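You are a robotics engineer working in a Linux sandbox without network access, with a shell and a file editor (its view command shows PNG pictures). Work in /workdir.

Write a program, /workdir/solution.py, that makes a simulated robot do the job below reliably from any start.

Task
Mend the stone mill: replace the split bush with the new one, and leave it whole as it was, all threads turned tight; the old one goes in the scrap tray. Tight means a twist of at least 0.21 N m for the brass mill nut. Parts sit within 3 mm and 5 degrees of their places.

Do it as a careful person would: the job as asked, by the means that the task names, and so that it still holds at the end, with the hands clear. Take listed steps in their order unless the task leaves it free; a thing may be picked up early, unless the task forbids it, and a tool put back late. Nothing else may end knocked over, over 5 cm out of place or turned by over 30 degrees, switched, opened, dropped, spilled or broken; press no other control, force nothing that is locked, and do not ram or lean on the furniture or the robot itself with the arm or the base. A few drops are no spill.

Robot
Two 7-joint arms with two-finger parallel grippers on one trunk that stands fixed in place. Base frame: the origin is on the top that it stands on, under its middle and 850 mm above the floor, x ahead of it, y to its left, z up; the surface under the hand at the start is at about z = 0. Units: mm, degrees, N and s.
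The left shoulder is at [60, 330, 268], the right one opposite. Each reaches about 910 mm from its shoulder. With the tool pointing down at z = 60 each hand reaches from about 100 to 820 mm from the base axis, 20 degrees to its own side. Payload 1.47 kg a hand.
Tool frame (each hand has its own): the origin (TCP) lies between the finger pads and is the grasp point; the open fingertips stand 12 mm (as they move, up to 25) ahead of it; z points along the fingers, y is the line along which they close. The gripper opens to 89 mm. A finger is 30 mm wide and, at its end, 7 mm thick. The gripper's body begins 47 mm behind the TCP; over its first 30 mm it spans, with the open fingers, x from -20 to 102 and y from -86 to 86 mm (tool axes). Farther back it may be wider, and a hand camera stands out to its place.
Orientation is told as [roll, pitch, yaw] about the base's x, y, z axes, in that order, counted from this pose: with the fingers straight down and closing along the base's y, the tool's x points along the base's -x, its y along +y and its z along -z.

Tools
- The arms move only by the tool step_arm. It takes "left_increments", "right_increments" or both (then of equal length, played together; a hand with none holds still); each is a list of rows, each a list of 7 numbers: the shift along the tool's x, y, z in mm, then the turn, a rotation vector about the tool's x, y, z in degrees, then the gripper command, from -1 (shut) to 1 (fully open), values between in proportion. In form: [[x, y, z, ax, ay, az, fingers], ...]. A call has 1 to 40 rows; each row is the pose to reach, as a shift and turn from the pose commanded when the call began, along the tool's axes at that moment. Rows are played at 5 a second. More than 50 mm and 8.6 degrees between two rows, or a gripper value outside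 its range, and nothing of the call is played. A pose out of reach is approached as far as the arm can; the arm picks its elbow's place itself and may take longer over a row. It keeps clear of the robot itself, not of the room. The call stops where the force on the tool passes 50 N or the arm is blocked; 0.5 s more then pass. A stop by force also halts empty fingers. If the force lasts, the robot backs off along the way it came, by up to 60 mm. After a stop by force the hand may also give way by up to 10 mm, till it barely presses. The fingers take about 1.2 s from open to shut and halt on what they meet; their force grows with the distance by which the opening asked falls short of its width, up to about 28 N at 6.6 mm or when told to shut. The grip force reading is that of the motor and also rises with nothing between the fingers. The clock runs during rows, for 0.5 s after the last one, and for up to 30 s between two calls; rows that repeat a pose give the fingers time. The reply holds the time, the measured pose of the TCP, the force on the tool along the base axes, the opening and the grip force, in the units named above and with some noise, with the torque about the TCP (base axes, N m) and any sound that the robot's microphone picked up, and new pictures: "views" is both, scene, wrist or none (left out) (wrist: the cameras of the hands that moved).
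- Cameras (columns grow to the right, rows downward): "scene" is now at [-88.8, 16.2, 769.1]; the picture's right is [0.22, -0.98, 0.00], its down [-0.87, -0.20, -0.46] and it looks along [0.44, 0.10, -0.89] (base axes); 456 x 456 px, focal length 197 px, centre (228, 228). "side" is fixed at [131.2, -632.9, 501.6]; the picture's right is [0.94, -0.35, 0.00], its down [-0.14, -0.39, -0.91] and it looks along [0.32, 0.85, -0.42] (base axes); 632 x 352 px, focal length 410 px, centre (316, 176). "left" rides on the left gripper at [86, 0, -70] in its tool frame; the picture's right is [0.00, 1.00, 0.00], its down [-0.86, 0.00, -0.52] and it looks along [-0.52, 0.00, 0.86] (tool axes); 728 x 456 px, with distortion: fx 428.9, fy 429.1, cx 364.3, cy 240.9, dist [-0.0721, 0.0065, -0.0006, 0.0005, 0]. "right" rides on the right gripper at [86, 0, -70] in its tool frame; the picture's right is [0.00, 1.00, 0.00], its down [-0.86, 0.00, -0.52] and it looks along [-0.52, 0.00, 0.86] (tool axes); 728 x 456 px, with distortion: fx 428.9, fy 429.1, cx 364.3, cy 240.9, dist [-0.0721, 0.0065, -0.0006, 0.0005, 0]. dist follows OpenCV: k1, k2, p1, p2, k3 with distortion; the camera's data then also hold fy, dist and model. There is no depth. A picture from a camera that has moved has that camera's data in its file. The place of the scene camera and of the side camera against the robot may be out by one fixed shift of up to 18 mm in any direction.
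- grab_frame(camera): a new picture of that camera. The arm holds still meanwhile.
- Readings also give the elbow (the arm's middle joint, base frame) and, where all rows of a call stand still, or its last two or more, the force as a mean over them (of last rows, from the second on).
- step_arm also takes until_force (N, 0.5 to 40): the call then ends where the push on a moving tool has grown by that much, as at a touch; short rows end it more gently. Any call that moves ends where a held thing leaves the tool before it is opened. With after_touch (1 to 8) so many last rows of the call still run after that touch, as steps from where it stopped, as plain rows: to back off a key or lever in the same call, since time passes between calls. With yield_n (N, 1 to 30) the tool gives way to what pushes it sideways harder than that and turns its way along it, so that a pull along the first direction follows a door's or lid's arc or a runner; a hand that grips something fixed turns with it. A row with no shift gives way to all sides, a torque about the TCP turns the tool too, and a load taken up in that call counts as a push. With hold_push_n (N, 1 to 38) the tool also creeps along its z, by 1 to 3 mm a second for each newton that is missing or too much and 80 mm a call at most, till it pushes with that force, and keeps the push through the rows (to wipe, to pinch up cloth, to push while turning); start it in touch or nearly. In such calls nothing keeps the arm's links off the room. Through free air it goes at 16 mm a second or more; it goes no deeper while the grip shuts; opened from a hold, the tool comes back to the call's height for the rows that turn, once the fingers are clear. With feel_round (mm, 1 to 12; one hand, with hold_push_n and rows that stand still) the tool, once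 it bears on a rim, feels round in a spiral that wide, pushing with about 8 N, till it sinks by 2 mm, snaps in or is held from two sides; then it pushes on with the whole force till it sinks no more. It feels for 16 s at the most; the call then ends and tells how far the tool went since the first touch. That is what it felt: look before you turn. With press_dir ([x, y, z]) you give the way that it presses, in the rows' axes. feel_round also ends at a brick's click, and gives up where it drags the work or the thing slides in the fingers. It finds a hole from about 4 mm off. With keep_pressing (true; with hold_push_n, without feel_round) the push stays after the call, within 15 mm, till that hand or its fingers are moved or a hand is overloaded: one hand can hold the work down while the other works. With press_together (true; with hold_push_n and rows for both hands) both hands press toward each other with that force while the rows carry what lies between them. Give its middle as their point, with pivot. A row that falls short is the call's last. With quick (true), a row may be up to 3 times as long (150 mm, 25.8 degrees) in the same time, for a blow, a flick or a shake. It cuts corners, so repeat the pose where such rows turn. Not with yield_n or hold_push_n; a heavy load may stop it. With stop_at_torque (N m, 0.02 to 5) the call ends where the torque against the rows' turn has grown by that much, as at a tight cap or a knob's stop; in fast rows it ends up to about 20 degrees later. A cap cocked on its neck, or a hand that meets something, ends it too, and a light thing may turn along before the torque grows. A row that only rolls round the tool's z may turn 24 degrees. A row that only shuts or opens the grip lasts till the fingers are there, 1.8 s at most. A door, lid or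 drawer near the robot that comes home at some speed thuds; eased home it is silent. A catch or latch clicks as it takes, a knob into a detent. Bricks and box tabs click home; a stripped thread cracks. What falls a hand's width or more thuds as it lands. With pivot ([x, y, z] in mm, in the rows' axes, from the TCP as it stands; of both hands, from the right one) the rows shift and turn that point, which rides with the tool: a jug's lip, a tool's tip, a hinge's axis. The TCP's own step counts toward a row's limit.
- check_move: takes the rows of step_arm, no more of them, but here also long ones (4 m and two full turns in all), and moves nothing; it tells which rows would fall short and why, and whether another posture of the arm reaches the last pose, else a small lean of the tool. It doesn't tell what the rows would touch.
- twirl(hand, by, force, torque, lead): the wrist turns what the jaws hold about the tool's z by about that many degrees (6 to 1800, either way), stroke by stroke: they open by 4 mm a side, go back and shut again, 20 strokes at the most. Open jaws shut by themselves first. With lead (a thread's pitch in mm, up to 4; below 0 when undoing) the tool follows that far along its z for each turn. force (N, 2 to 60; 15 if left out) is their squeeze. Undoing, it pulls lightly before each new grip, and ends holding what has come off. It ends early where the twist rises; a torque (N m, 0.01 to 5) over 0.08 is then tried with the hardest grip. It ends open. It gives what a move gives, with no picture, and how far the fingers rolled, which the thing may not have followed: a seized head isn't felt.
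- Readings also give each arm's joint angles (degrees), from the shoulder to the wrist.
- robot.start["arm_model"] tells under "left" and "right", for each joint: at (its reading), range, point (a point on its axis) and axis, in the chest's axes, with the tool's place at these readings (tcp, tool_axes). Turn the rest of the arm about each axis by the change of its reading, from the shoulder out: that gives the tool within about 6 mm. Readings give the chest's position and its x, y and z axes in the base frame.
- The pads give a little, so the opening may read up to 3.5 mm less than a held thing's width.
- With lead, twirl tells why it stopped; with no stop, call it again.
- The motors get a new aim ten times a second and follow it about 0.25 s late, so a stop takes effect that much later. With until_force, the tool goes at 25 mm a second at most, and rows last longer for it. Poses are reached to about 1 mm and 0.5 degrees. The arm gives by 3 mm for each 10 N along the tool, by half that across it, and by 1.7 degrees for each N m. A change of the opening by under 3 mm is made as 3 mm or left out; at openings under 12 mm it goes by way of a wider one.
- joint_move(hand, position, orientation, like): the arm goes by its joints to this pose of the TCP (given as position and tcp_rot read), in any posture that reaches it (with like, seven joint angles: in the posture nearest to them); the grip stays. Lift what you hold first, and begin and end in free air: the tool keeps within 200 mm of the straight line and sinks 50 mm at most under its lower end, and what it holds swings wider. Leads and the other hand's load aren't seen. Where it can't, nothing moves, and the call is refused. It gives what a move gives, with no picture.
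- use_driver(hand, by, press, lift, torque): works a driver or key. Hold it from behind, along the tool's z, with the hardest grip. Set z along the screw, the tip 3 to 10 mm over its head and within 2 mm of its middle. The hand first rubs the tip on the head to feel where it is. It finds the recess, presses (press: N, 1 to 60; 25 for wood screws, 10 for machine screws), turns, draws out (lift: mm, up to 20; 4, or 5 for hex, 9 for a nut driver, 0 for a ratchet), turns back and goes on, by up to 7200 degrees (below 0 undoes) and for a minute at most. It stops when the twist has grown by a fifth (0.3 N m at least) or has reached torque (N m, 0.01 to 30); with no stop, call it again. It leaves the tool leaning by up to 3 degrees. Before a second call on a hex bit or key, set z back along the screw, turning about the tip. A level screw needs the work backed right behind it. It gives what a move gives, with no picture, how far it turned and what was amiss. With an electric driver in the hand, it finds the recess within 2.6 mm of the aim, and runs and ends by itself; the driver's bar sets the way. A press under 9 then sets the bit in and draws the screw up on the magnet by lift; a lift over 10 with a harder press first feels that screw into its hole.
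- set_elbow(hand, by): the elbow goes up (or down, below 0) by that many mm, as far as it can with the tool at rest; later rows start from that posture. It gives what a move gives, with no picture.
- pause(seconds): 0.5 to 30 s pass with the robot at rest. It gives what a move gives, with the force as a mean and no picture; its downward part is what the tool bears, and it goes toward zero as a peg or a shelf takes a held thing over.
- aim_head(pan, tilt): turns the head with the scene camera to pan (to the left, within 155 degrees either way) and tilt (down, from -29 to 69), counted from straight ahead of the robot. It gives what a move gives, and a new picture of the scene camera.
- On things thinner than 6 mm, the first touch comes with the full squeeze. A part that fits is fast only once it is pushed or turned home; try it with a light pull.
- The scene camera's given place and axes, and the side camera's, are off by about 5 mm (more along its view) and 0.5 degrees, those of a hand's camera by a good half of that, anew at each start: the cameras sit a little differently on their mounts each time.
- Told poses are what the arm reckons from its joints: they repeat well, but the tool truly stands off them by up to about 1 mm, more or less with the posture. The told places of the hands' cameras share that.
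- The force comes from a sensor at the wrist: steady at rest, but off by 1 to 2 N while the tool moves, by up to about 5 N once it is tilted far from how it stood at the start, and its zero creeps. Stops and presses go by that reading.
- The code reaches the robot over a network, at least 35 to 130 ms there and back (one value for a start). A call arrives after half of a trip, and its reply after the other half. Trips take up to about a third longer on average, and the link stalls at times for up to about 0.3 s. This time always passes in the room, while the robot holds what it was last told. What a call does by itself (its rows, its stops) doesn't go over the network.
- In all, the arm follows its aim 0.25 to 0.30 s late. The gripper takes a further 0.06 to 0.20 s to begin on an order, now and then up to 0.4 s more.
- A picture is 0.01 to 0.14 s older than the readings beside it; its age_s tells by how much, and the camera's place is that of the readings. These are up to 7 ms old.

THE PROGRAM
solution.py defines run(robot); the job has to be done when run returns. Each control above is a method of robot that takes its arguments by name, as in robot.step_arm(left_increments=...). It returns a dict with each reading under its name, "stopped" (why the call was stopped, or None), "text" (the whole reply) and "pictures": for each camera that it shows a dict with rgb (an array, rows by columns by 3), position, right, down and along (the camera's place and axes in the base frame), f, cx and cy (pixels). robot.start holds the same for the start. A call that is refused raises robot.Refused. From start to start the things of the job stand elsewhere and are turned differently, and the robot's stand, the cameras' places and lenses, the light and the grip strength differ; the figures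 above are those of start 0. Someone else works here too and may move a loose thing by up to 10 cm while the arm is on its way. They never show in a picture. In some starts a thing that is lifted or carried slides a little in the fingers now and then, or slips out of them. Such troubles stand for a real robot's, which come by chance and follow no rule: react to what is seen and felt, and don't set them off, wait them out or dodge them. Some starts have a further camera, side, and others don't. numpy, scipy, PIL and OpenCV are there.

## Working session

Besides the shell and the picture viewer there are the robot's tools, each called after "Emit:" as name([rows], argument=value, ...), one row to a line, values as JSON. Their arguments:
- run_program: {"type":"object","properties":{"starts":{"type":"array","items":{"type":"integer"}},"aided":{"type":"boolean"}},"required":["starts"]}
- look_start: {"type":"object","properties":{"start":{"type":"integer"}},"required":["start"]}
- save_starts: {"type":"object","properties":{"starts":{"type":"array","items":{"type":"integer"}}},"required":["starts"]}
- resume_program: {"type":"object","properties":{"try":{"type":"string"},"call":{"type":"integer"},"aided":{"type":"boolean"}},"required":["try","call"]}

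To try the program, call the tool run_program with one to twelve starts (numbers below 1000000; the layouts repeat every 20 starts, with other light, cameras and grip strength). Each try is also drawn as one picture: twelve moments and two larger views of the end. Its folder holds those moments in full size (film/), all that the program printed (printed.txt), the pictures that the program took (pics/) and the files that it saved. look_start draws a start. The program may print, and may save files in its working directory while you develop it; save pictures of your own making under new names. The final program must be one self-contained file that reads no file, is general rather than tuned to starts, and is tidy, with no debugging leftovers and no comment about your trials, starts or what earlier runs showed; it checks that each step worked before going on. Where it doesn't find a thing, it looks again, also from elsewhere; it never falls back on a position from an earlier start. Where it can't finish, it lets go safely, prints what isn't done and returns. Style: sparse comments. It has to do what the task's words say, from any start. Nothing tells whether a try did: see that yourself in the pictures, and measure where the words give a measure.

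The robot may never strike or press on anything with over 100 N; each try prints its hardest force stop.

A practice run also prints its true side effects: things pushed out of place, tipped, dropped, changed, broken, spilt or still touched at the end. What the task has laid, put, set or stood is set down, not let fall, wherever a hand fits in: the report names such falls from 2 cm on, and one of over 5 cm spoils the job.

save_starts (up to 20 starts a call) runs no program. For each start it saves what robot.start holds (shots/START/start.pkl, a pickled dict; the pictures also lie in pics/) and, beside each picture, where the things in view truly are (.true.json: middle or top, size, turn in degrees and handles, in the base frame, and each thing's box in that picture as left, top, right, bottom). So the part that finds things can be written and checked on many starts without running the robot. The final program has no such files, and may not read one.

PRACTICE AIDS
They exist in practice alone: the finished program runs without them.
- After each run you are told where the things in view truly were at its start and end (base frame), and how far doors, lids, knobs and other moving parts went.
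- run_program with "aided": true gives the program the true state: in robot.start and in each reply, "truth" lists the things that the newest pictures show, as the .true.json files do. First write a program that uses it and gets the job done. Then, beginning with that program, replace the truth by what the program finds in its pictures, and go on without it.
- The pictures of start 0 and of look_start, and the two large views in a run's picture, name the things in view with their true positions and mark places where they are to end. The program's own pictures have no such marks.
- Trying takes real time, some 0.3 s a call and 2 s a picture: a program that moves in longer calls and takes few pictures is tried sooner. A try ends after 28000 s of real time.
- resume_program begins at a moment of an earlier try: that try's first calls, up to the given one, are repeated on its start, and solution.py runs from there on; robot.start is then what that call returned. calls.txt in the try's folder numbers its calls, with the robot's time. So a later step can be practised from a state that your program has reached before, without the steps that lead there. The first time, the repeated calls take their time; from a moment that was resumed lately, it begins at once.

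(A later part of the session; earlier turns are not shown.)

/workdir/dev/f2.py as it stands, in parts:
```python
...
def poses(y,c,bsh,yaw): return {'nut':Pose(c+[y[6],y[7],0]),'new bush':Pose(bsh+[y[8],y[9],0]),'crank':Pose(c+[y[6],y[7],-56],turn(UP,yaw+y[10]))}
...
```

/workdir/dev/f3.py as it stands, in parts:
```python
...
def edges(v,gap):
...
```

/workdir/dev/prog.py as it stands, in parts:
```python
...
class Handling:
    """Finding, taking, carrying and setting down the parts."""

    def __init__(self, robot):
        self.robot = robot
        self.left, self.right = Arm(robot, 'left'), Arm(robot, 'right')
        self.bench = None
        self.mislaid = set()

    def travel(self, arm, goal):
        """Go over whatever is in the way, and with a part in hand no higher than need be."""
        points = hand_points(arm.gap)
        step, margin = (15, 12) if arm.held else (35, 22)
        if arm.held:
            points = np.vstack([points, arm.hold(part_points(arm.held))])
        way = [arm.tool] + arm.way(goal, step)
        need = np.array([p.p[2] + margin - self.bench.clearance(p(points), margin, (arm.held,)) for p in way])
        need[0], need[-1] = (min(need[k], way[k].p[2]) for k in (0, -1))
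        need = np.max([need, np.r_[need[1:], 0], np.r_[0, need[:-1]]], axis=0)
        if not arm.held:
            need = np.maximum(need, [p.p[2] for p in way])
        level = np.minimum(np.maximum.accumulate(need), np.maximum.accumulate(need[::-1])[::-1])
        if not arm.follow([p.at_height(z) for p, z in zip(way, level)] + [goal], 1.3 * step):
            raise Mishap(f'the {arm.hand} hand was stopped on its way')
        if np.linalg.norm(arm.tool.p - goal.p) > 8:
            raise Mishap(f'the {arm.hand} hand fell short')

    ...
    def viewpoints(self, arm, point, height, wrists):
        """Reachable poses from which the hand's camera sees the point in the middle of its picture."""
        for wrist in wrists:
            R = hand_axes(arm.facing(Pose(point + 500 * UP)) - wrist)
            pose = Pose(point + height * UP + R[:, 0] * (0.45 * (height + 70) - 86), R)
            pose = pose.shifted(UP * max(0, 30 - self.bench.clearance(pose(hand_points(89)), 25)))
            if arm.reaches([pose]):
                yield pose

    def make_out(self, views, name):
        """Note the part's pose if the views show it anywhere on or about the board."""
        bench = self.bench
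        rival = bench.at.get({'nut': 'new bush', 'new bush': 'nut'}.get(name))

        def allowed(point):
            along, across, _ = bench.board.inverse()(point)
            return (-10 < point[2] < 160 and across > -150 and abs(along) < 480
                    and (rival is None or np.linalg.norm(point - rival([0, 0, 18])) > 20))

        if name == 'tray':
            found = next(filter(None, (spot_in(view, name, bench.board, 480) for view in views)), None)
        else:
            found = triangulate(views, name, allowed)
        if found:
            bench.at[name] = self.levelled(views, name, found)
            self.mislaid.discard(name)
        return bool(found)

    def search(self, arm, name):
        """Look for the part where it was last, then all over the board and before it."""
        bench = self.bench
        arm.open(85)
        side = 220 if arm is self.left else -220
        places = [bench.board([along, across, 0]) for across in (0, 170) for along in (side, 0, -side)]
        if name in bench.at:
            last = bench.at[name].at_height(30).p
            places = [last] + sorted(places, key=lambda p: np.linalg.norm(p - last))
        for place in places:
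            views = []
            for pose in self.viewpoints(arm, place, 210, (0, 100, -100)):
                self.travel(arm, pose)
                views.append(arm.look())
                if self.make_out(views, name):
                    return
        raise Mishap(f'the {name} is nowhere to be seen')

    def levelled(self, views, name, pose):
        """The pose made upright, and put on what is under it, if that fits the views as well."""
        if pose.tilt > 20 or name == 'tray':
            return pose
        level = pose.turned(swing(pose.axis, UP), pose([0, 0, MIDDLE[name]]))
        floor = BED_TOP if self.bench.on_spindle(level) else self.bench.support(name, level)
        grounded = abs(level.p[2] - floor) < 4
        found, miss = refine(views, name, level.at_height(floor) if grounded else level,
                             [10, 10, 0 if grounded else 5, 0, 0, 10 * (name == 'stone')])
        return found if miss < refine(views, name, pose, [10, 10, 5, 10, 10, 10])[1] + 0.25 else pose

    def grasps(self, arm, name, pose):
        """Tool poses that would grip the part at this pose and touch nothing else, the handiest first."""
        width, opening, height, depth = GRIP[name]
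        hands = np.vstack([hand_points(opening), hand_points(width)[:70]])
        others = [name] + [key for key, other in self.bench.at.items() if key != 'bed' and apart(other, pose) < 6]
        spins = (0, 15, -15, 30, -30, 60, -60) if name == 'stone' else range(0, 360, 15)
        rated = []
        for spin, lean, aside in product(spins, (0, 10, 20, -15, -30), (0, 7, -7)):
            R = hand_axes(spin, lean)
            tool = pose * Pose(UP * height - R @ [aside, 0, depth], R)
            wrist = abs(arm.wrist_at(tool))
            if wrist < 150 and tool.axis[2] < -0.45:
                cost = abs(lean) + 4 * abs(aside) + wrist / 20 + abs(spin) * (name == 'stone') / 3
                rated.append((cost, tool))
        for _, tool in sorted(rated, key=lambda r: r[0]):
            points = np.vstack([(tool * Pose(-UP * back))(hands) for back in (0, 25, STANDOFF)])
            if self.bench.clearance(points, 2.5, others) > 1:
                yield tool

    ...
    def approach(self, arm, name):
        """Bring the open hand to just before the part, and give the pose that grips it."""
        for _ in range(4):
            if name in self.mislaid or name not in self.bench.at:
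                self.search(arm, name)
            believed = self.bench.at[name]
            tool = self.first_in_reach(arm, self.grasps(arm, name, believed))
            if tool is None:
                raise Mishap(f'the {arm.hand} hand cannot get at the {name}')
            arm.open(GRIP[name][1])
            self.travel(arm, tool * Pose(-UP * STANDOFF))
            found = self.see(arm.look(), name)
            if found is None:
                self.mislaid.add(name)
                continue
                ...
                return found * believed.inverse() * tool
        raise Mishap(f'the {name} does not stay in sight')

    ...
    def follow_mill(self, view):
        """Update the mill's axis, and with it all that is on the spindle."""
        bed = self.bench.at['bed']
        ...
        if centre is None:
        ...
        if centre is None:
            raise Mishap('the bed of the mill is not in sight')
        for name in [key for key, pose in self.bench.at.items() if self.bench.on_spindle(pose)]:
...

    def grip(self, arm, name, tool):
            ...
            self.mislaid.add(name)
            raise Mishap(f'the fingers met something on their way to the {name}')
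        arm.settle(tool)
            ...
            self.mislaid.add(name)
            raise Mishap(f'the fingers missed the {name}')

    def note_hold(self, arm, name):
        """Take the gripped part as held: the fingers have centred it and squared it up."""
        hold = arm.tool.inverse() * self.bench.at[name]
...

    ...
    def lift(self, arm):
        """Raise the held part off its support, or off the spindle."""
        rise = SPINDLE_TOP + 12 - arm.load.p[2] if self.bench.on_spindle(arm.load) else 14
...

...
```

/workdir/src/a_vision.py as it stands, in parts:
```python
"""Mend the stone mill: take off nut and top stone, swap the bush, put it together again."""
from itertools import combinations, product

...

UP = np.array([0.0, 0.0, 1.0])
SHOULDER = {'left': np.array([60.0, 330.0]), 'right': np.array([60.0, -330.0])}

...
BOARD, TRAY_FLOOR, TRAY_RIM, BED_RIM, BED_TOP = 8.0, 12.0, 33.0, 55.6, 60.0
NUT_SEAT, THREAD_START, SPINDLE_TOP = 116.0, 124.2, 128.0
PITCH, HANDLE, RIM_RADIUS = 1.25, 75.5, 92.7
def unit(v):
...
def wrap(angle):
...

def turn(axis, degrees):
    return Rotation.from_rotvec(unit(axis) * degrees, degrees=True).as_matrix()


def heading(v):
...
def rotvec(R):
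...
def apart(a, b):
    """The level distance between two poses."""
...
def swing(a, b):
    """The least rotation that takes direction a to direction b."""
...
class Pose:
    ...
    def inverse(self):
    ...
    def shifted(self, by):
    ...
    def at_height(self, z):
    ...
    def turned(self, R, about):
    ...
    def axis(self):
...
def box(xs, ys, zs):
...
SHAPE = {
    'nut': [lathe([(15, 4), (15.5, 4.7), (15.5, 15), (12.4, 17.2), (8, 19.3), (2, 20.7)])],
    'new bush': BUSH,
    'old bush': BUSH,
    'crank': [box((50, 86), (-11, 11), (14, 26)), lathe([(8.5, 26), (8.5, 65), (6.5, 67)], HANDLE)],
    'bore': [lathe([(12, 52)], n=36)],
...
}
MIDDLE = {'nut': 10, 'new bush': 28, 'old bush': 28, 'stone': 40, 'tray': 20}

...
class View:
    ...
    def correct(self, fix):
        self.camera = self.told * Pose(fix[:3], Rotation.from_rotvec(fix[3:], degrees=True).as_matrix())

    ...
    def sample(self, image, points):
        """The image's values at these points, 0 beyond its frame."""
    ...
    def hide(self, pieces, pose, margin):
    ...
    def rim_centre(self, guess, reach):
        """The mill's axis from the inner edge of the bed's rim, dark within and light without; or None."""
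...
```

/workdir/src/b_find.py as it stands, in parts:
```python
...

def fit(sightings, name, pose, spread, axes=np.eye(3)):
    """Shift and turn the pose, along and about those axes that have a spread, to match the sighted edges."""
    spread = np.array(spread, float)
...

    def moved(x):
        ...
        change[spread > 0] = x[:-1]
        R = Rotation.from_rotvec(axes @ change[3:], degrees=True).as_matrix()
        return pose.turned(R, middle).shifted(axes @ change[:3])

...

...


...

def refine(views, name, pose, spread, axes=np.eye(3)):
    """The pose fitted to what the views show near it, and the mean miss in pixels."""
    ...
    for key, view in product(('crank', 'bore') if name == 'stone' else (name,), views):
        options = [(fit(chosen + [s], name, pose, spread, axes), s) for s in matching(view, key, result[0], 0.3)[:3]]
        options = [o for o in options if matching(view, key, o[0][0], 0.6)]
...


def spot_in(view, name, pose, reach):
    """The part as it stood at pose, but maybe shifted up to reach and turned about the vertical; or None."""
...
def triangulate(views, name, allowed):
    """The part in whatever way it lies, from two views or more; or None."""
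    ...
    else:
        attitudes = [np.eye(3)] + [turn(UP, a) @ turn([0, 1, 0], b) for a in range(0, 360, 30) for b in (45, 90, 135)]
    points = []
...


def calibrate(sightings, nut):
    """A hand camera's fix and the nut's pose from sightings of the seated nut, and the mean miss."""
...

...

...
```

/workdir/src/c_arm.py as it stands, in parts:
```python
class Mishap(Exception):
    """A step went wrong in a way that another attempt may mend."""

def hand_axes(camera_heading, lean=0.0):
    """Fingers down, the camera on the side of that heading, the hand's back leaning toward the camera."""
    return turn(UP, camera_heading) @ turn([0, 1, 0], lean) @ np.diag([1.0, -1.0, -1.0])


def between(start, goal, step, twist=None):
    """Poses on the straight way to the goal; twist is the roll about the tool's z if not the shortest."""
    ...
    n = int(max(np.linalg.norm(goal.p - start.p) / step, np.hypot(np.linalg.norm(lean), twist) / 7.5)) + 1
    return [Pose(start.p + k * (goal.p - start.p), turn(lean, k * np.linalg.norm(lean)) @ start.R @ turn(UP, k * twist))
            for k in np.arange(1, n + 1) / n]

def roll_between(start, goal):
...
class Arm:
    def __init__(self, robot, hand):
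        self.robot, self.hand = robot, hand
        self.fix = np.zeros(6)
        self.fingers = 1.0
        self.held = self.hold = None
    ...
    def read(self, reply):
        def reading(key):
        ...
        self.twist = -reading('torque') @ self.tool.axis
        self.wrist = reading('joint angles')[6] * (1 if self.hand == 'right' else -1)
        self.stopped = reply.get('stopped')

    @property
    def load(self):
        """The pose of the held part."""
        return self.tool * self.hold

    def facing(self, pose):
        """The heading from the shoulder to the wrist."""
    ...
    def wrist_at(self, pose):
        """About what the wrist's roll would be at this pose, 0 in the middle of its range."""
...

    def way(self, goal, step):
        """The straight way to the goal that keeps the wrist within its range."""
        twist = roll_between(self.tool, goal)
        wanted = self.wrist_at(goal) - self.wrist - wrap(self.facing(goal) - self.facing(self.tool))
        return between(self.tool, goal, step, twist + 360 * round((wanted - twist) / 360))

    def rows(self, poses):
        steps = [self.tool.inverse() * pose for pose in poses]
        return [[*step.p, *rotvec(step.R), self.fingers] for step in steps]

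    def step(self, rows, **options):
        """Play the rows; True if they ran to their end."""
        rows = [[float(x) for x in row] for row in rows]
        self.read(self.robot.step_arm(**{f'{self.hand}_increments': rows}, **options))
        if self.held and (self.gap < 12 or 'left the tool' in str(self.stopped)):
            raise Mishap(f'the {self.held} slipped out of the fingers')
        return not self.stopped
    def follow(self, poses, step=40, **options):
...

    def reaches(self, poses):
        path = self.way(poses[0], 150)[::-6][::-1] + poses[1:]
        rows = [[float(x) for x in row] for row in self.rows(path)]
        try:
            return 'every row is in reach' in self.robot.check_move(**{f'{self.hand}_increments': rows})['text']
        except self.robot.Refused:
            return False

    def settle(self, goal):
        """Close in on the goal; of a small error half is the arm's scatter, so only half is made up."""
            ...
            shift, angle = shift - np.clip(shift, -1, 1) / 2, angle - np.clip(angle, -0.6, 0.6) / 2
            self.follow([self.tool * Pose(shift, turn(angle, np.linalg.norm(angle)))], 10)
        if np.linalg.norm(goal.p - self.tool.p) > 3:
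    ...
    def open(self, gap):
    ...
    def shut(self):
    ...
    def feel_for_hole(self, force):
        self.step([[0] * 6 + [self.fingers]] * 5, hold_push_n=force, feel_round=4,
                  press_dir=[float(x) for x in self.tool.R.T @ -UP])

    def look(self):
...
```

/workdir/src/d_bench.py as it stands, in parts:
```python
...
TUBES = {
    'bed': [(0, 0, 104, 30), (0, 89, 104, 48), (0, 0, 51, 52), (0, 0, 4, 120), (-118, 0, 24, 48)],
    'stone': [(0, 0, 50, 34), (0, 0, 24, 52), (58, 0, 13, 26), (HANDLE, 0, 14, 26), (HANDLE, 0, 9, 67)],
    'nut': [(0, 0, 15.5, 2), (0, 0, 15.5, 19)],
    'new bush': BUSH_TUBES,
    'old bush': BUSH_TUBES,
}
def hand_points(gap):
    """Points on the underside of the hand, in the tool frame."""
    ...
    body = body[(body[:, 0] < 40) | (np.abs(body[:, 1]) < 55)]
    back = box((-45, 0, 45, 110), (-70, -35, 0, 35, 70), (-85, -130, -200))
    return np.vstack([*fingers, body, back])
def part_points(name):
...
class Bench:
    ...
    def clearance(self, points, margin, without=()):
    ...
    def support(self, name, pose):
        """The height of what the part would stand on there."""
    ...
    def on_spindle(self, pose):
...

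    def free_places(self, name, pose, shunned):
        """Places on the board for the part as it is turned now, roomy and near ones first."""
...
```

```bash
cd /workdir; cp -r src dev/src_007; python3 - <<'E'
import re
def sub(f,a,b):
    s=open(f).read(); assert s.count(a)==1,(f,a,s.count(a)); open(f,'w').write(s.replace(a,b))
f='src/a_vision.py'
sub(f,"""MIDDLE = {'nut': 10,""","""# Arcs that the hand's camera sees on a held part: place along the part's x, radius, height, side.
BUSH_ARCS = [(0, 16.8, 0, 1), (0, 9.2, 56, -1), (0, 4.7, 56, 1), (0, 4.7, 56, -1)]
ARCS = {'nut': [(0, 15, 4, 1), (0, 15.5, 15, -1)], 'new bush': BUSH_ARCS, 'old bush': BUSH_ARCS,
        'stone': [(0, 12, 53, 1), (0, 12, 53, -1), (0, 24, 53, -1), (HANDLE, 8.5, 66, -1)]}
MIDDLE = {'nut': 10,""")
sub(f,"""UP = np.array([0.0, 0.0, 1.0])
""","""UP, ACROSS = np.array([0.0, 0.0, 1.0]), np.array([0.0, 1.0, 0.0])
""")
f='src/b_find.py'
sub(f,"turn([0, 1, 0], b)","turn(ACROSS, b)")
sub(f,"for b in (45, 90, 135)]","for b in (50, 95, 140)]\n        attitudes.append(turn(ACROSS, 180))")
sub(f,'''def calibrate(''','''def slid_hold(view, name, hold):
    """The part's pose in the hand if its edges show that it has slid or pitched in the fingers; else None."""
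    pivot = hold.p + hold.axis * (hold.axis @ (14 * UP - hold.p))
    slide, pitch = (a.ravel() for a in np.meshgrid(np.arange(-4, 26, 0.5), np.arange(-60, 61)))
    turns = Rotation.from_rotvec(np.outer(pitch, ACROSS), degrees=True).as_matrix()
    angles = np.radians(np.linspace(-50, 50, 9))
    arc = np.outer(np.cos(angles), np.cross(hold.axis, ACROSS)) + np.outer(np.sin(angles), ACROSS)
    image = np.log(view.img + 12)
    score = -0.002 * (np.abs(slide) + np.abs(pitch))
    for x, radius, z, side in ARCS[name]:
        centres = hold([x, 0, z]) - pivot - slide[:, None, None] * hold.axis
        inner, outer = (view.sample(image, view.tool(pivot + (centres + side * r * arc) @ turns.transpose(0, 2, 1)))
                        for r in (radius - 0.6, radius + 0.6))
        score += np.sqrt(np.linalg.norm(np.clip(inner - outer, -0.4, 0.4).mean(1), axis=1)) / len(ARCS[name])
    best = score.argmax()
    if score[best] < score[(np.abs(slide) < 3.6) & (np.abs(pitch) < 6.5)].max() + 0.045:
        return None
    return hold.shifted(-slide[best] * hold.axis).turned(turn(ACROSS, pitch[best] * (abs(pitch[best]) > 5)), pivot)


def calibrate(''')
f='src/c_arm.py'
sub(f,'''def hand_axes(''','''class OutOfReach(Mishap):
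    """The other hand may do better."""


def hand_axes(''')
sub(f,'''turn([0, 1, 0], lean) @ np.diag([1.0, -1.0, -1.0])
''','''turn(ACROSS, lean) @ np.diag([1.0, -1.0, -1.0])


def lean_of(hold):
    """How far the hand leans when the part that it holds is upright."""
    return heading([-hold.axis[2], -hold.axis[0]])
''')
sub(f,'''    return [Pose(start.p + k * (goal.p - start.p), turn(lean, k * np.linalg.norm(lean)) @ start.R @ turn(UP, k * twist))
            for k in np.arange(1, n + 1) / n]''','''    return [Pose(start.p + k * (goal.p - start.p), spun(k * lean) @ start.R @ turn(UP, k * twist))
            for k in np.arange(1, n + 1) / n]''')
sub(f,"Pose(shift, turn(angle, np.linalg.norm(angle)))","Pose(shift, spun(angle))")
sub(f,'''        self.fix = np.zeros(6)
''','''        self.side = 1 if hand == 'left' else -1
        self.fix = np.zeros(6)
''')
sub(f,'''        self.wrist = reading('joint angles')[6] * (1 if self.hand == 'right' else -1)
''','''        self.swivel, self.wrist = reading('joint angles')[[2, 6]] * -self.side
''')
sub(f,'''    def way(self, goal, step):
        """The straight way to the goal that keeps the wrist within its range."""
        twist = roll_between(self.tool, goal)
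        wanted = self.wrist_at(goal) - self.wrist - wrap(self.facing(goal) - self.facing(self.tool))
        return between(self.tool, goal, step, twist + 360 * round((wanted - twist) / 360))

    def rows(self, poses):
        steps = [self.tool.inverse() * pose for pose in poses]
        return [[*step.p, *rotvec(step.R), self.fingers] for step in steps]
''','''    def way(self, goal, step, start=None):
        """The straight way to the goal that keeps the wrist within its range."""
        start, wrist = (start, self.wrist_at(start)) if start else (self.tool, self.wrist)
        twist = roll_between(start, goal)
        wanted = self.wrist_at(goal) - wrist - wrap(self.facing(goal) - self.facing(start))
        return between(start, goal, step, twist + 360 * round((wanted - twist) / 360))

    def rows(self, poses):
        steps = [self.tool.inverse() * pose for pose in poses]
        return [[*step.p, *rotvec(step.R), self.fingers] for step in steps]
''')
sub(f,'''        rows = [[float(x) for x in row] for row in rows]
        self.read(self.robot.step_arm(**{f'{self.hand}_increments': rows}, **options))
        if self.held and (self.gap < 12 or 'left the tool' in str(self.stopped)):
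''','''        self.read(self.robot.step_arm(**self.increments(rows), **options))
        if self.dropped:
''')
sub(f,'''    def step(self, rows''','''    def increments(self, rows):
        return {f'{self.hand}_increments': np.array(rows, float).tolist()}

    def step(self, rows''')
sub(f,'''    def facing(self''','''    @property
    def dropped(self):
        return self.held and (self.gap < 12 or 'left the tool' in str(self.stopped))

    def facing(self''')
sub(f,'''    def reaches(self, poses):
        path = self.way(poses[0], 150)[::-6][::-1] + poses[1:]
        rows = [[float(x) for x in row] for row in self.rows(path)]
        try:
            return 'every row is in reach' in self.robot.check_move(**{f'{self.hand}_increments': rows})['text']
        except self.robot.Refused:
            return False
''','''    def reaches(self, *legs):
        """Whether the arm can go through these lists of poses, one after the other."""
        path = []
        for leg in legs:
            path += self.way(leg[0], 150, path[-1] if path else None)[::-6][::-1] + leg[1:]
        try:
            return 'every row is in reach' in self.robot.check_move(**self.increments(self.rows(path)))['text']
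        except self.robot.Refused:
            return False

    def perch(self, toward):
        """Go high up toward that place, with the elbow upright and the wrist in the middle of its range."""
        out = toward[:2] - SHOULDER[self.hand]
        goal = Pose([*SHOULDER[self.hand] + unit(out) * np.clip(np.linalg.norm(out), 220, 400), HIGH],
                    hand_axes(heading(out)))
        if self.tool.p[2] < HIGH - 20:
            self.follow([self.tool.at_height(HIGH)])
        try:
            self.read(self.robot.joint_move(hand=self.hand, position=goal.p.tolist(),
                                            orientation=[0, 0, float(wrap(heading(out) + 180))],
                                            like=[float(-self.side * heading(out)), -20, 0, 105, 0, 95, 0]))
        except self.robot.Refused:
            self.follow(self.way(goal, 45), 48)
''')
sub(f,"press_dir=[float(x) for x in self.tool.R.T @ -UP])","press_dir=(-self.tool.R[2]).tolist())")
f='src/a_vision.py'
sub(f,'''def turn(axis, degrees):
    return Rotation.from_rotvec(unit(axis) * degrees, degrees=True).as_matrix()
''','''def spun(vector):
    return Rotation.from_rotvec(vector, degrees=True).as_matrix()


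def turn(axis, degrees):
    return spun(unit(axis) * degrees)
''')
sub(f,"Pose(fix[:3], Rotation.from_rotvec(fix[3:], degrees=True).as_matrix())","Pose(fix[:3], spun(fix[3:]))")
sub(f,"NUT_SEAT, THREAD_START, SPINDLE_TOP = 116.0, 124.2, 128.0","NUT_SEAT, THREAD_START, SPINDLE_TOP, HIGH = 116.0, 124.2, 128.0, 430.0")
f='src/b_find.py'
sub(f,"""        R = Rotation.from_rotvec(axes @ change[3:], degrees=True).as_matrix()
        return pose.turned(R, middle).shifted(axes @ change[:3])""","""        return pose.turned(spun(change[3:]), middle).shifted(change[:3])""")
sub(f,'''def fit(sightings, name, pose, spread, axes=np.eye(3)):
    """Shift and turn the pose, along and about those axes that have a spread, to match the sighted edges."""''','''def fit(sightings, name, pose, spread):
    """Shift and turn the pose, along and about those axes that have a spread, to match the sighted edges."""''')
sub(f,"def refine(views, name, pose, spread, axes=np.eye(3)):","def refine(views, name, pose, spread):")
sub(f,"name, pose, spread, axes), s)","name, pose, spread), s)")
sub(f,"Rotation.from_rotvec(np.outer(pitch, ACROSS), degrees=True).as_matrix()","spun(np.outer(pitch, ACROSS))")
f='src/d_bench.py'
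sub(f,"(-85, -130, -200))","(-85, -130, -200, -260, -320))")
s=open(f).read(); i=s.index("    def free_places")
open(f,'w').write(s[:i]+'''    def free_places(self, name, pose):
        """A few places on the board for the part, turned as it is now: roomy and near ones first."""
        axes = turn(UP, heading(pose.R[:, 0]))
        points = part_points(name)[::2] @ axes.T
        radius = TUBES[name][0][2]
        loose = [other.p for key, other in self.at.items() if key not in (name, 'bed', 'tray') and other.p[2] < 30]
        rated = []
        for p in self.board(box(np.arange(radius - 300, 301 - radius, 10), np.arange(radius - 108, 109 - radius, 8), [0])):
            room = next((m for m in (26, 18, 10) if self.height(points + p, m, [name]).max() <= BOARD), 0)
            if room:
                crowding = sum(max(0, 110 - np.hypot(*(points + p - other)[:, :2].T).min()) for other in loose)
                rated.append((np.linalg.norm(p[:2] - pose.p[:2]) - 4 * room + crowding, Pose(p, axes)))
        places = []
        for _, place in sorted(rated, key=lambda r: r[0]):
            if all(apart(place, other) > 60 for other in places):
                places.append(place)
        return places[:6]
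''')
E
cat > src/e_hands.py <<'E'


# Width, opening to ask for, height of the grip on the part, and how far ahead of the TCP that point lies.
GRIP = {'nut': (30, 44, 9.5, 18.5), 'stone': (48, 70, 44, 16),
        'new bush': (22, 42, 38, 10), 'old bush': (22, 42, 38, 10)}
STANDOFF, MARGIN = 55.0, 22.0


def backed(tool, by=STANDOFF):
    return tool * Pose(-by * UP)


def upright(pose):
    return Pose(pose.p, swing(pose.axis, UP) @ pose.R)


def unlike(tools, most):
    """The first few of the tool poses that are not turned much like an earlier one."""
    kept = []
    for tool in tools:
        if all(tool.axis @ other.axis < 0.99 or tool.R[:, 0] @ other.R[:, 0] < 0.8 for other in kept):
            kept.append(tool)
            yield tool
            if len(kept) == most:
                return


def placing_lean(name, lean):
    """The hand's lean for setting down a part gripped at this lean: on its side where upright is too far."""
    return lean - 90 * np.sign(lean) * (abs(lean) > (50 if name == 'old bush' else 100))


def fit_for_work(name, hold):
    return name == 'old bush' or abs(lean_of(hold)) < (4 if name == 'nut' else 33)


class Handling:
    """Finding, taking, carrying and setting down the parts."""

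    def __init__(self, robot):
        self.robot = robot
        self.left, self.right = Arm(robot, 'left'), Arm(robot, 'right')
        self.bench = None
        self.mislaid = set()

    def other(self, arm):
        return self.left if arm is self.right else self.right

    def rest(self, arm):
        place = np.array([330, 600 * arm.side, HIGH])
        if np.linalg.norm(arm.tool.p - place) > 20:
            arm.perch(place)

    def take_over(self, arm):
        self.rest(self.other(arm))
        if apart(arm.tool, self.bench.board) > 420 and arm.tool.p[2] > HIGH - 20:
            arm.perch(self.bench.board([150 * arm.side, 0, 0]))

    def travel(self, arm, goal):
        """Go over whatever is in the way, and with a part in hand no higher than need be."""
        points, step = hand_points(arm.gap), 15 if arm.held else 35
        if arm.held:
            points = np.vstack([points, arm.hold(part_points(arm.held))])
        way = [arm.tool] + arm.way(goal, step)
        need = np.array([p.p[2] + MARGIN - self.bench.clearance(p(points), 16, [arm.held]) for p in way])
        need[0], need[-1] = (min(need[k], way[k].p[2]) for k in (0, -1))
        need = np.max([need, np.r_[need[1:], 0], np.r_[0, need[:-1]]], axis=0)
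        if not arm.held:
            need = np.maximum(need, [p.p[2] for p in way])
        level = np.minimum(np.maximum.accumulate(need), np.maximum.accumulate(need[::-1])[::-1])
        if not arm.follow([p.at_height(z) for p, z in zip(way, level)] + [goal], 1.3 * step):
            raise Mishap(f'the {arm.hand} hand was stopped on its way')
        if np.linalg.norm(arm.tool.p - goal.p) > 8:
            raise Mishap(f'the {arm.hand} hand fell short')

    def viewpoints(self, arm, point, height, wrists):
        """Reachable poses from which the hand's camera sees the point in the middle of its picture."""
        for wrist in wrists:
            R = hand_axes(arm.facing(Pose(point + 500 * UP)) - wrist)
            pose = Pose(point + height * UP + R[:, 0] * (0.45 * (height + 70) - 86), R)
            pose = pose.shifted(UP * max(0, 30 - self.bench.clearance(pose(hand_points(89)), 25)))
            if arm.reaches([pose]):
                yield pose

    def make_out(self, views, name):
        """Note the part's pose if the views show it anywhere on or about the board."""
        bench = self.bench
        rival = bench.at.get({'nut': 'new bush', 'new bush': 'nut'}.get(name))

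        def allowed(point):
            along, across, _ = bench.board.inverse()(point)
            return (-10 < point[2] < 160 and across > -150 and abs(along) < 480
                    and (rival is None or np.linalg.norm(point - rival([0, 0, 18])) > 20))

        if name == 'tray':
            found = next(filter(None, (spot_in(view, name, bench.board, 480) for view in views)), None)
        else:
            found = triangulate(views, name, allowed)
        if found:
            bench.at[name] = self.levelled(views, name, found)
            self.mislaid.discard(name)
        return bool(found)

    def levelled(self, views, name, pose):
        """The pose made upright, and put on what is under it, if that fits the views as well."""
        if pose.tilt > 20 or name == 'tray':
            return pose
        level = pose.turned(swing(pose.axis, UP), pose([0, 0, MIDDLE[name]]))
        floor = BED_TOP if self.bench.on_spindle(level) else self.bench.support(name, level)
        grounded = abs(level.p[2] - floor) < 4
        found, miss = refine(views, name, level.at_height(floor) if grounded else level,
                             [10, 10, 0 if grounded else 5, 0, 0, 10 * (name == 'stone')])
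        return found if miss < refine(views, name, pose, [10, 10, 5, 10, 10, 10])[1] + 0.25 else pose

    def search(self, arm, name):
        """Look for the part where it was last, then all over the board and before it."""
        bench = self.bench
        arm.open(85)
        places = [bench.board([along * arm.side, across, 0]) for across in (0, 170) for along in (220, 0, -220)]
        if name in bench.at:
            last = bench.at[name].at_height(30).p
            places = [last] + sorted(places, key=lambda p: np.linalg.norm(p - last))
        for place in places:
            views = []
            for pose in self.viewpoints(arm, place, 210, (0, 100, -100)):
                self.travel(arm, pose)
                views.append(arm.look())
                if self.make_out(views, name):
                    return
        raise OutOfReach(f'the {name} is nowhere to be seen')

    def locate(self, arm, name):
        if name in self.mislaid or name not in self.bench.at:
            self.search(arm, name)
        return self.bench.at[name]

    def see(self, view, name):
        """Bring the part's pose up to date from a close view; False if it isn't about where it should be."""
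        if self.bench.on_spindle(self.bench.at[name]):
            self.follow_mill(view)
            spread = [0, 0, 0, 0, 0, 20] if name == 'stone' else [3, 3, 0, 0, 0, 0]
            found, miss = refine([view], name, self.bench.at[name], spread)
            found = found if miss < 2.5 else None
        else:
            found = spot_in(view, name, self.bench.at[name], 150)
        if found:
            self.bench.at[name] = found
        else:
            self.mislaid.add(name)
        return bool(found)

    def follow_mill(self, view):
        """Update the mill's axis, and with it all that is on the spindle."""
        bed = self.bench.at['bed']
        centre = view.rim_centre(bed.p, 12)
        if centre is None:
            centre = view.rim_centre(bed.p, 120)
        if centre is None:
            raise Mishap('the bed of the mill is not in sight')
        for name in [key for key, pose in self.bench.at.items() if self.bench.on_spindle(pose)]:
            self.bench.at[name] = Pose([*centre, self.bench.at[name].p[2]], self.bench.at[name].R)

    def clear(self, tool, name, pose, margin):
        """The least gap under the hand as it comes to the part at this pose and shuts on it."""
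        width, opening, _, _ = GRIP[name]
        hand = np.vstack([hand_points(opening), hand_points(width)[:70]])
        stacked = [key for key, other in self.bench.at.items() if key != 'bed' and apart(other, pose) < 6]
        points = np.vstack([backed(tool, by)(hand) for by in (0, 25, STANDOFF)])
        return self.bench.clearance(points, margin, [name] + stacked)

    def grasps(self, arm, name, pose):
        """Tool poses that would grip the part at this pose and touch nothing else, the handiest first."""
        _, _, height, depth = GRIP[name]
        if name == 'stone':
            ways = product((0, 15, -15, 30, -30, 60, -60), range(-30, 21, 10))
        else:
            pose = Pose(pose.p, turn(UP, heading(pose.axis)) @ turn(ACROSS, pose.tilt))
            ways = product(range(-180, 180, 15), range(-180, 180, 5 if pose.tilt > 20 else 10))
        rated = []
        for spin, lean in ways:
            R = pose.R @ hand_axes(spin, lean)
            slant, placing = Pose(pose.p, -R).tilt, placing_lean(name, lean)
            wrist = abs(arm.wrist_at(Pose(pose.p, R))) if max(slant, abs(placing)) < 78 else 180
            if wrist < 150:
                cost = np.hypot(slant, placing) + 60 * abs(R[2, 1]) + wrist / 12 + abs(spin) * (name == 'stone') / 3
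                rated += [(cost + 4 * abs(aside) + ahead - depth, Pose(pose(height * UP) - R @ [aside, 0, ahead], R))
                          for aside, ahead in product((0, 7, -7), {depth, 19})]
        return (tool for _, tool in sorted(rated, key=lambda r: r[0]) if self.clear(tool, name, pose, 2.5) > 1)

    def placings(self, arm, name, hold, place):
        """Tool poses that would put a part so held at the place, the handiest first."""
        lean = placing_lean(name, lean_of(hold))
        middle = place.p + UP * (MIDDLE[name] if lean == lean_of(hold) else TUBES[name][0][2])
        headings = range(0, 360, 15)
        if name == 'stone':
            headings = [heading(place.R[:, 0]) - heading(hand_axes(0, lean) @ hold.R[:, 0])]
        tools = [Pose(middle - R @ hold(MIDDLE[name] * UP), R) for R in (hand_axes(h, lean) for h in headings)]
        tools.sort(key=lambda tool: abs(arm.wrist_at(tool) - arm.wrist) / 2 + abs(arm.wrist_at(tool)))
        return (tool for tool in tools if abs(arm.wrist_at(tool)) < 155 and self.clear(tool, name, place, 4) > -1)

    def placing(self, arm, name, hold, places, *legs):
        """The first tool pose in reach, after those legs, that puts the part at one of the places; or None."""
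        for place in places:
            for tool in unlike(self.placings(arm, name, hold, place), 8):
                if arm.reaches(*legs, [tool.shifted(60 * UP), tool, backed(tool)]):
                    return tool
        return None

    def grasp(self, arm, name, place):
        """A grasp in reach with which the part can go to the place, or else aside; or None."""
        pose = self.bench.at[name]
        aside = self.bench.free_places(name, pose)
        for tool in unlike(self.grasps(arm, name, pose), 50):
            hold = tool.inverse() * pose
            leg = [backed(tool).shifted(60 * UP), backed(tool), tool, tool.shifted(80 * UP)]
            places = [place] if place and fit_for_work(name, hold) else aside
            if arm.reaches(leg) and self.placing(arm, name, hold, places, leg):
                return tool
        return None

    def approach(self, arm, name, place=None):
        """Bring the open hand to just before the part, and give the pose that grips it."""
        for _ in range(4):
            believed = self.locate(arm, name)
            tool = self.grasp(arm, name, place) if abs(arm.swivel) < 70 else None
            if tool is None:
                arm.perch(believed.p)
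                tool = self.grasp(arm, name, place)
            if tool is None:
                raise OutOfReach(f'the {arm.hand} hand cannot get at the {name}')
            arm.open(GRIP[name][1])
            self.travel(arm, backed(tool))
            if self.see(arm.look(), name):
                change = self.bench.at[name] * believed.inverse()
                if apart(self.bench.at[name], believed) < 6 and np.linalg.norm(rotvec(change.R)) < 10:
                    return change * tool
        raise Mishap(f'the {name} does not stay in sight')

    def grip(self, arm, name, tool):
        arm.settle(backed(tool))
        if not arm.follow([tool], 5, until_force=5) and np.linalg.norm(arm.tool.p - tool.p) > 3:
            self.mislaid.add(name)
            raise Mishap(f'the fingers met something on their way to the {name}')
        arm.settle(tool)
        arm.shut()
        if not -5 < arm.gap - GRIP[name][0] < 3:
            self.mislaid.add(name)
            raise Mishap(f'the fingers missed the {name}')

    def note_hold(self, arm, name):
        """Take the gripped part as held: the fingers have centred it and squared it up."""
        hold = arm.tool.inverse() * self.bench.at[name]
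        grip = hold(GRIP[name][2] * UP)
        arm.held = name
        arm.hold = hold.turned(swing(hold.axis, hold.axis * [1, 0, 1]), grip).shifted(-grip[1] * ACROSS)

    def lift(self, arm):
        """Raise the held part off its support, or off the spindle."""
        start, name = arm.tool, arm.held
        rise = MARGIN + (SPINDLE_TOP - arm.load.p[2] if self.bench.on_spindle(arm.load) else 0)
        arm.follow([start.shifted(3 * UP)], 2)
        if not arm.follow([start.shifted(max(rise, 6) * UP)], 5, until_force=12):
            arm.follow([start], 5, until_force=20)
            arm.open(GRIP[name][1])
            self.mislaid.add(name)
            raise Mishap(f'the {name} is caught')

    def pick(self, arm, name, place=None):
        """Take the part to bring it to the place; where it lies awkwardly, stand it up and take it anew."""
        for _ in range(4):
            if not arm.held:
                self.grip(arm, name, self.approach(arm, name, place))
                self.note_hold(arm, name)
                self.lift(arm)
            if place is None or fit_for_work(name, arm.hold):
                return
            self.put_aside(arm)
        raise Mishap(f'the {name} does not stand up')

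    def look_past_load(self, arm):
        """A view with the held part masked out; a slide of the part in the fingers is noted."""
        view = arm.look()
        arm.hold = slid_hold(view, arm.held, arm.hold) or arm.hold
        view.hide(SHAPE[arm.held], arm.load, 5)
        return view

    def carry(self, arm, places, above):
        """Bring the held part over the first of the places in reach; gives the tool pose there and a view."""
        for _ in range(3):
            hold = arm.hold
            tool = self.placing(arm, arm.held, hold, places)
            if tool is None:
                break
            self.travel(arm, tool.shifted(above * UP))
            view = self.look_past_load(arm)
            if arm.hold is hold:
                return tool, view
        raise OutOfReach(f'the {arm.held} cannot be brought to its place')

    def set_down(self, arm, tool):
        """Lower the held part until it bears, and let go."""
        touch = 6 if arm.held == 'stone' else 2.5
        arm.follow([tool.shifted(8 * UP)], 5, until_force=touch + 1.5)
        if arm.follow([tool.shifted(-15 * UP)], 2, until_force=touch):
            raise Mishap(f'the {arm.held} did not touch down')
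        self.release(arm, arm.load.at_height((tool * arm.hold).p[2]))

    def release(self, arm, pose):
        name = arm.held
        self.bench.at[name] = pose
        arm.open(GRIP[name][1])
        arm.follow([backed(arm.tool)], 15)
        self.see(arm.look(), name)

    def put_aside(self, arm):
        """Set the held part down on a free place of the board."""
        self.set_down(arm, self.carry(arm, self.bench.free_places(arm.held, arm.load), MARGIN)[0])

    def recover(self, arm):
        """After a mishap: note what was dropped, set down what is still held, and back off."""
        if arm.held and not arm.dropped:
            try:
                if self.bench.on_spindle(arm.load):
                    self.lift(arm)
                self.put_aside(arm)
            except Mishap:
                if arm.held and not arm.dropped:
                    with suppress(Mishap):
                        arm.follow([arm.tool.at_height(20)], 4, until_force=5)
        if arm.held:
            self.bench.at[arm.held] = arm.load
            self.mislaid.add(arm.held)
        arm.open(max(arm.gap + 16 * (arm.fingers < 0), 30))
        arm.follow([backed(arm.tool)], 15)
E
sed -i 's/^from itertools import combinations, product/from contextlib import suppress\nfrom itertools import combinations, product/' src/a_vision.py
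```

```text
(no output)
```

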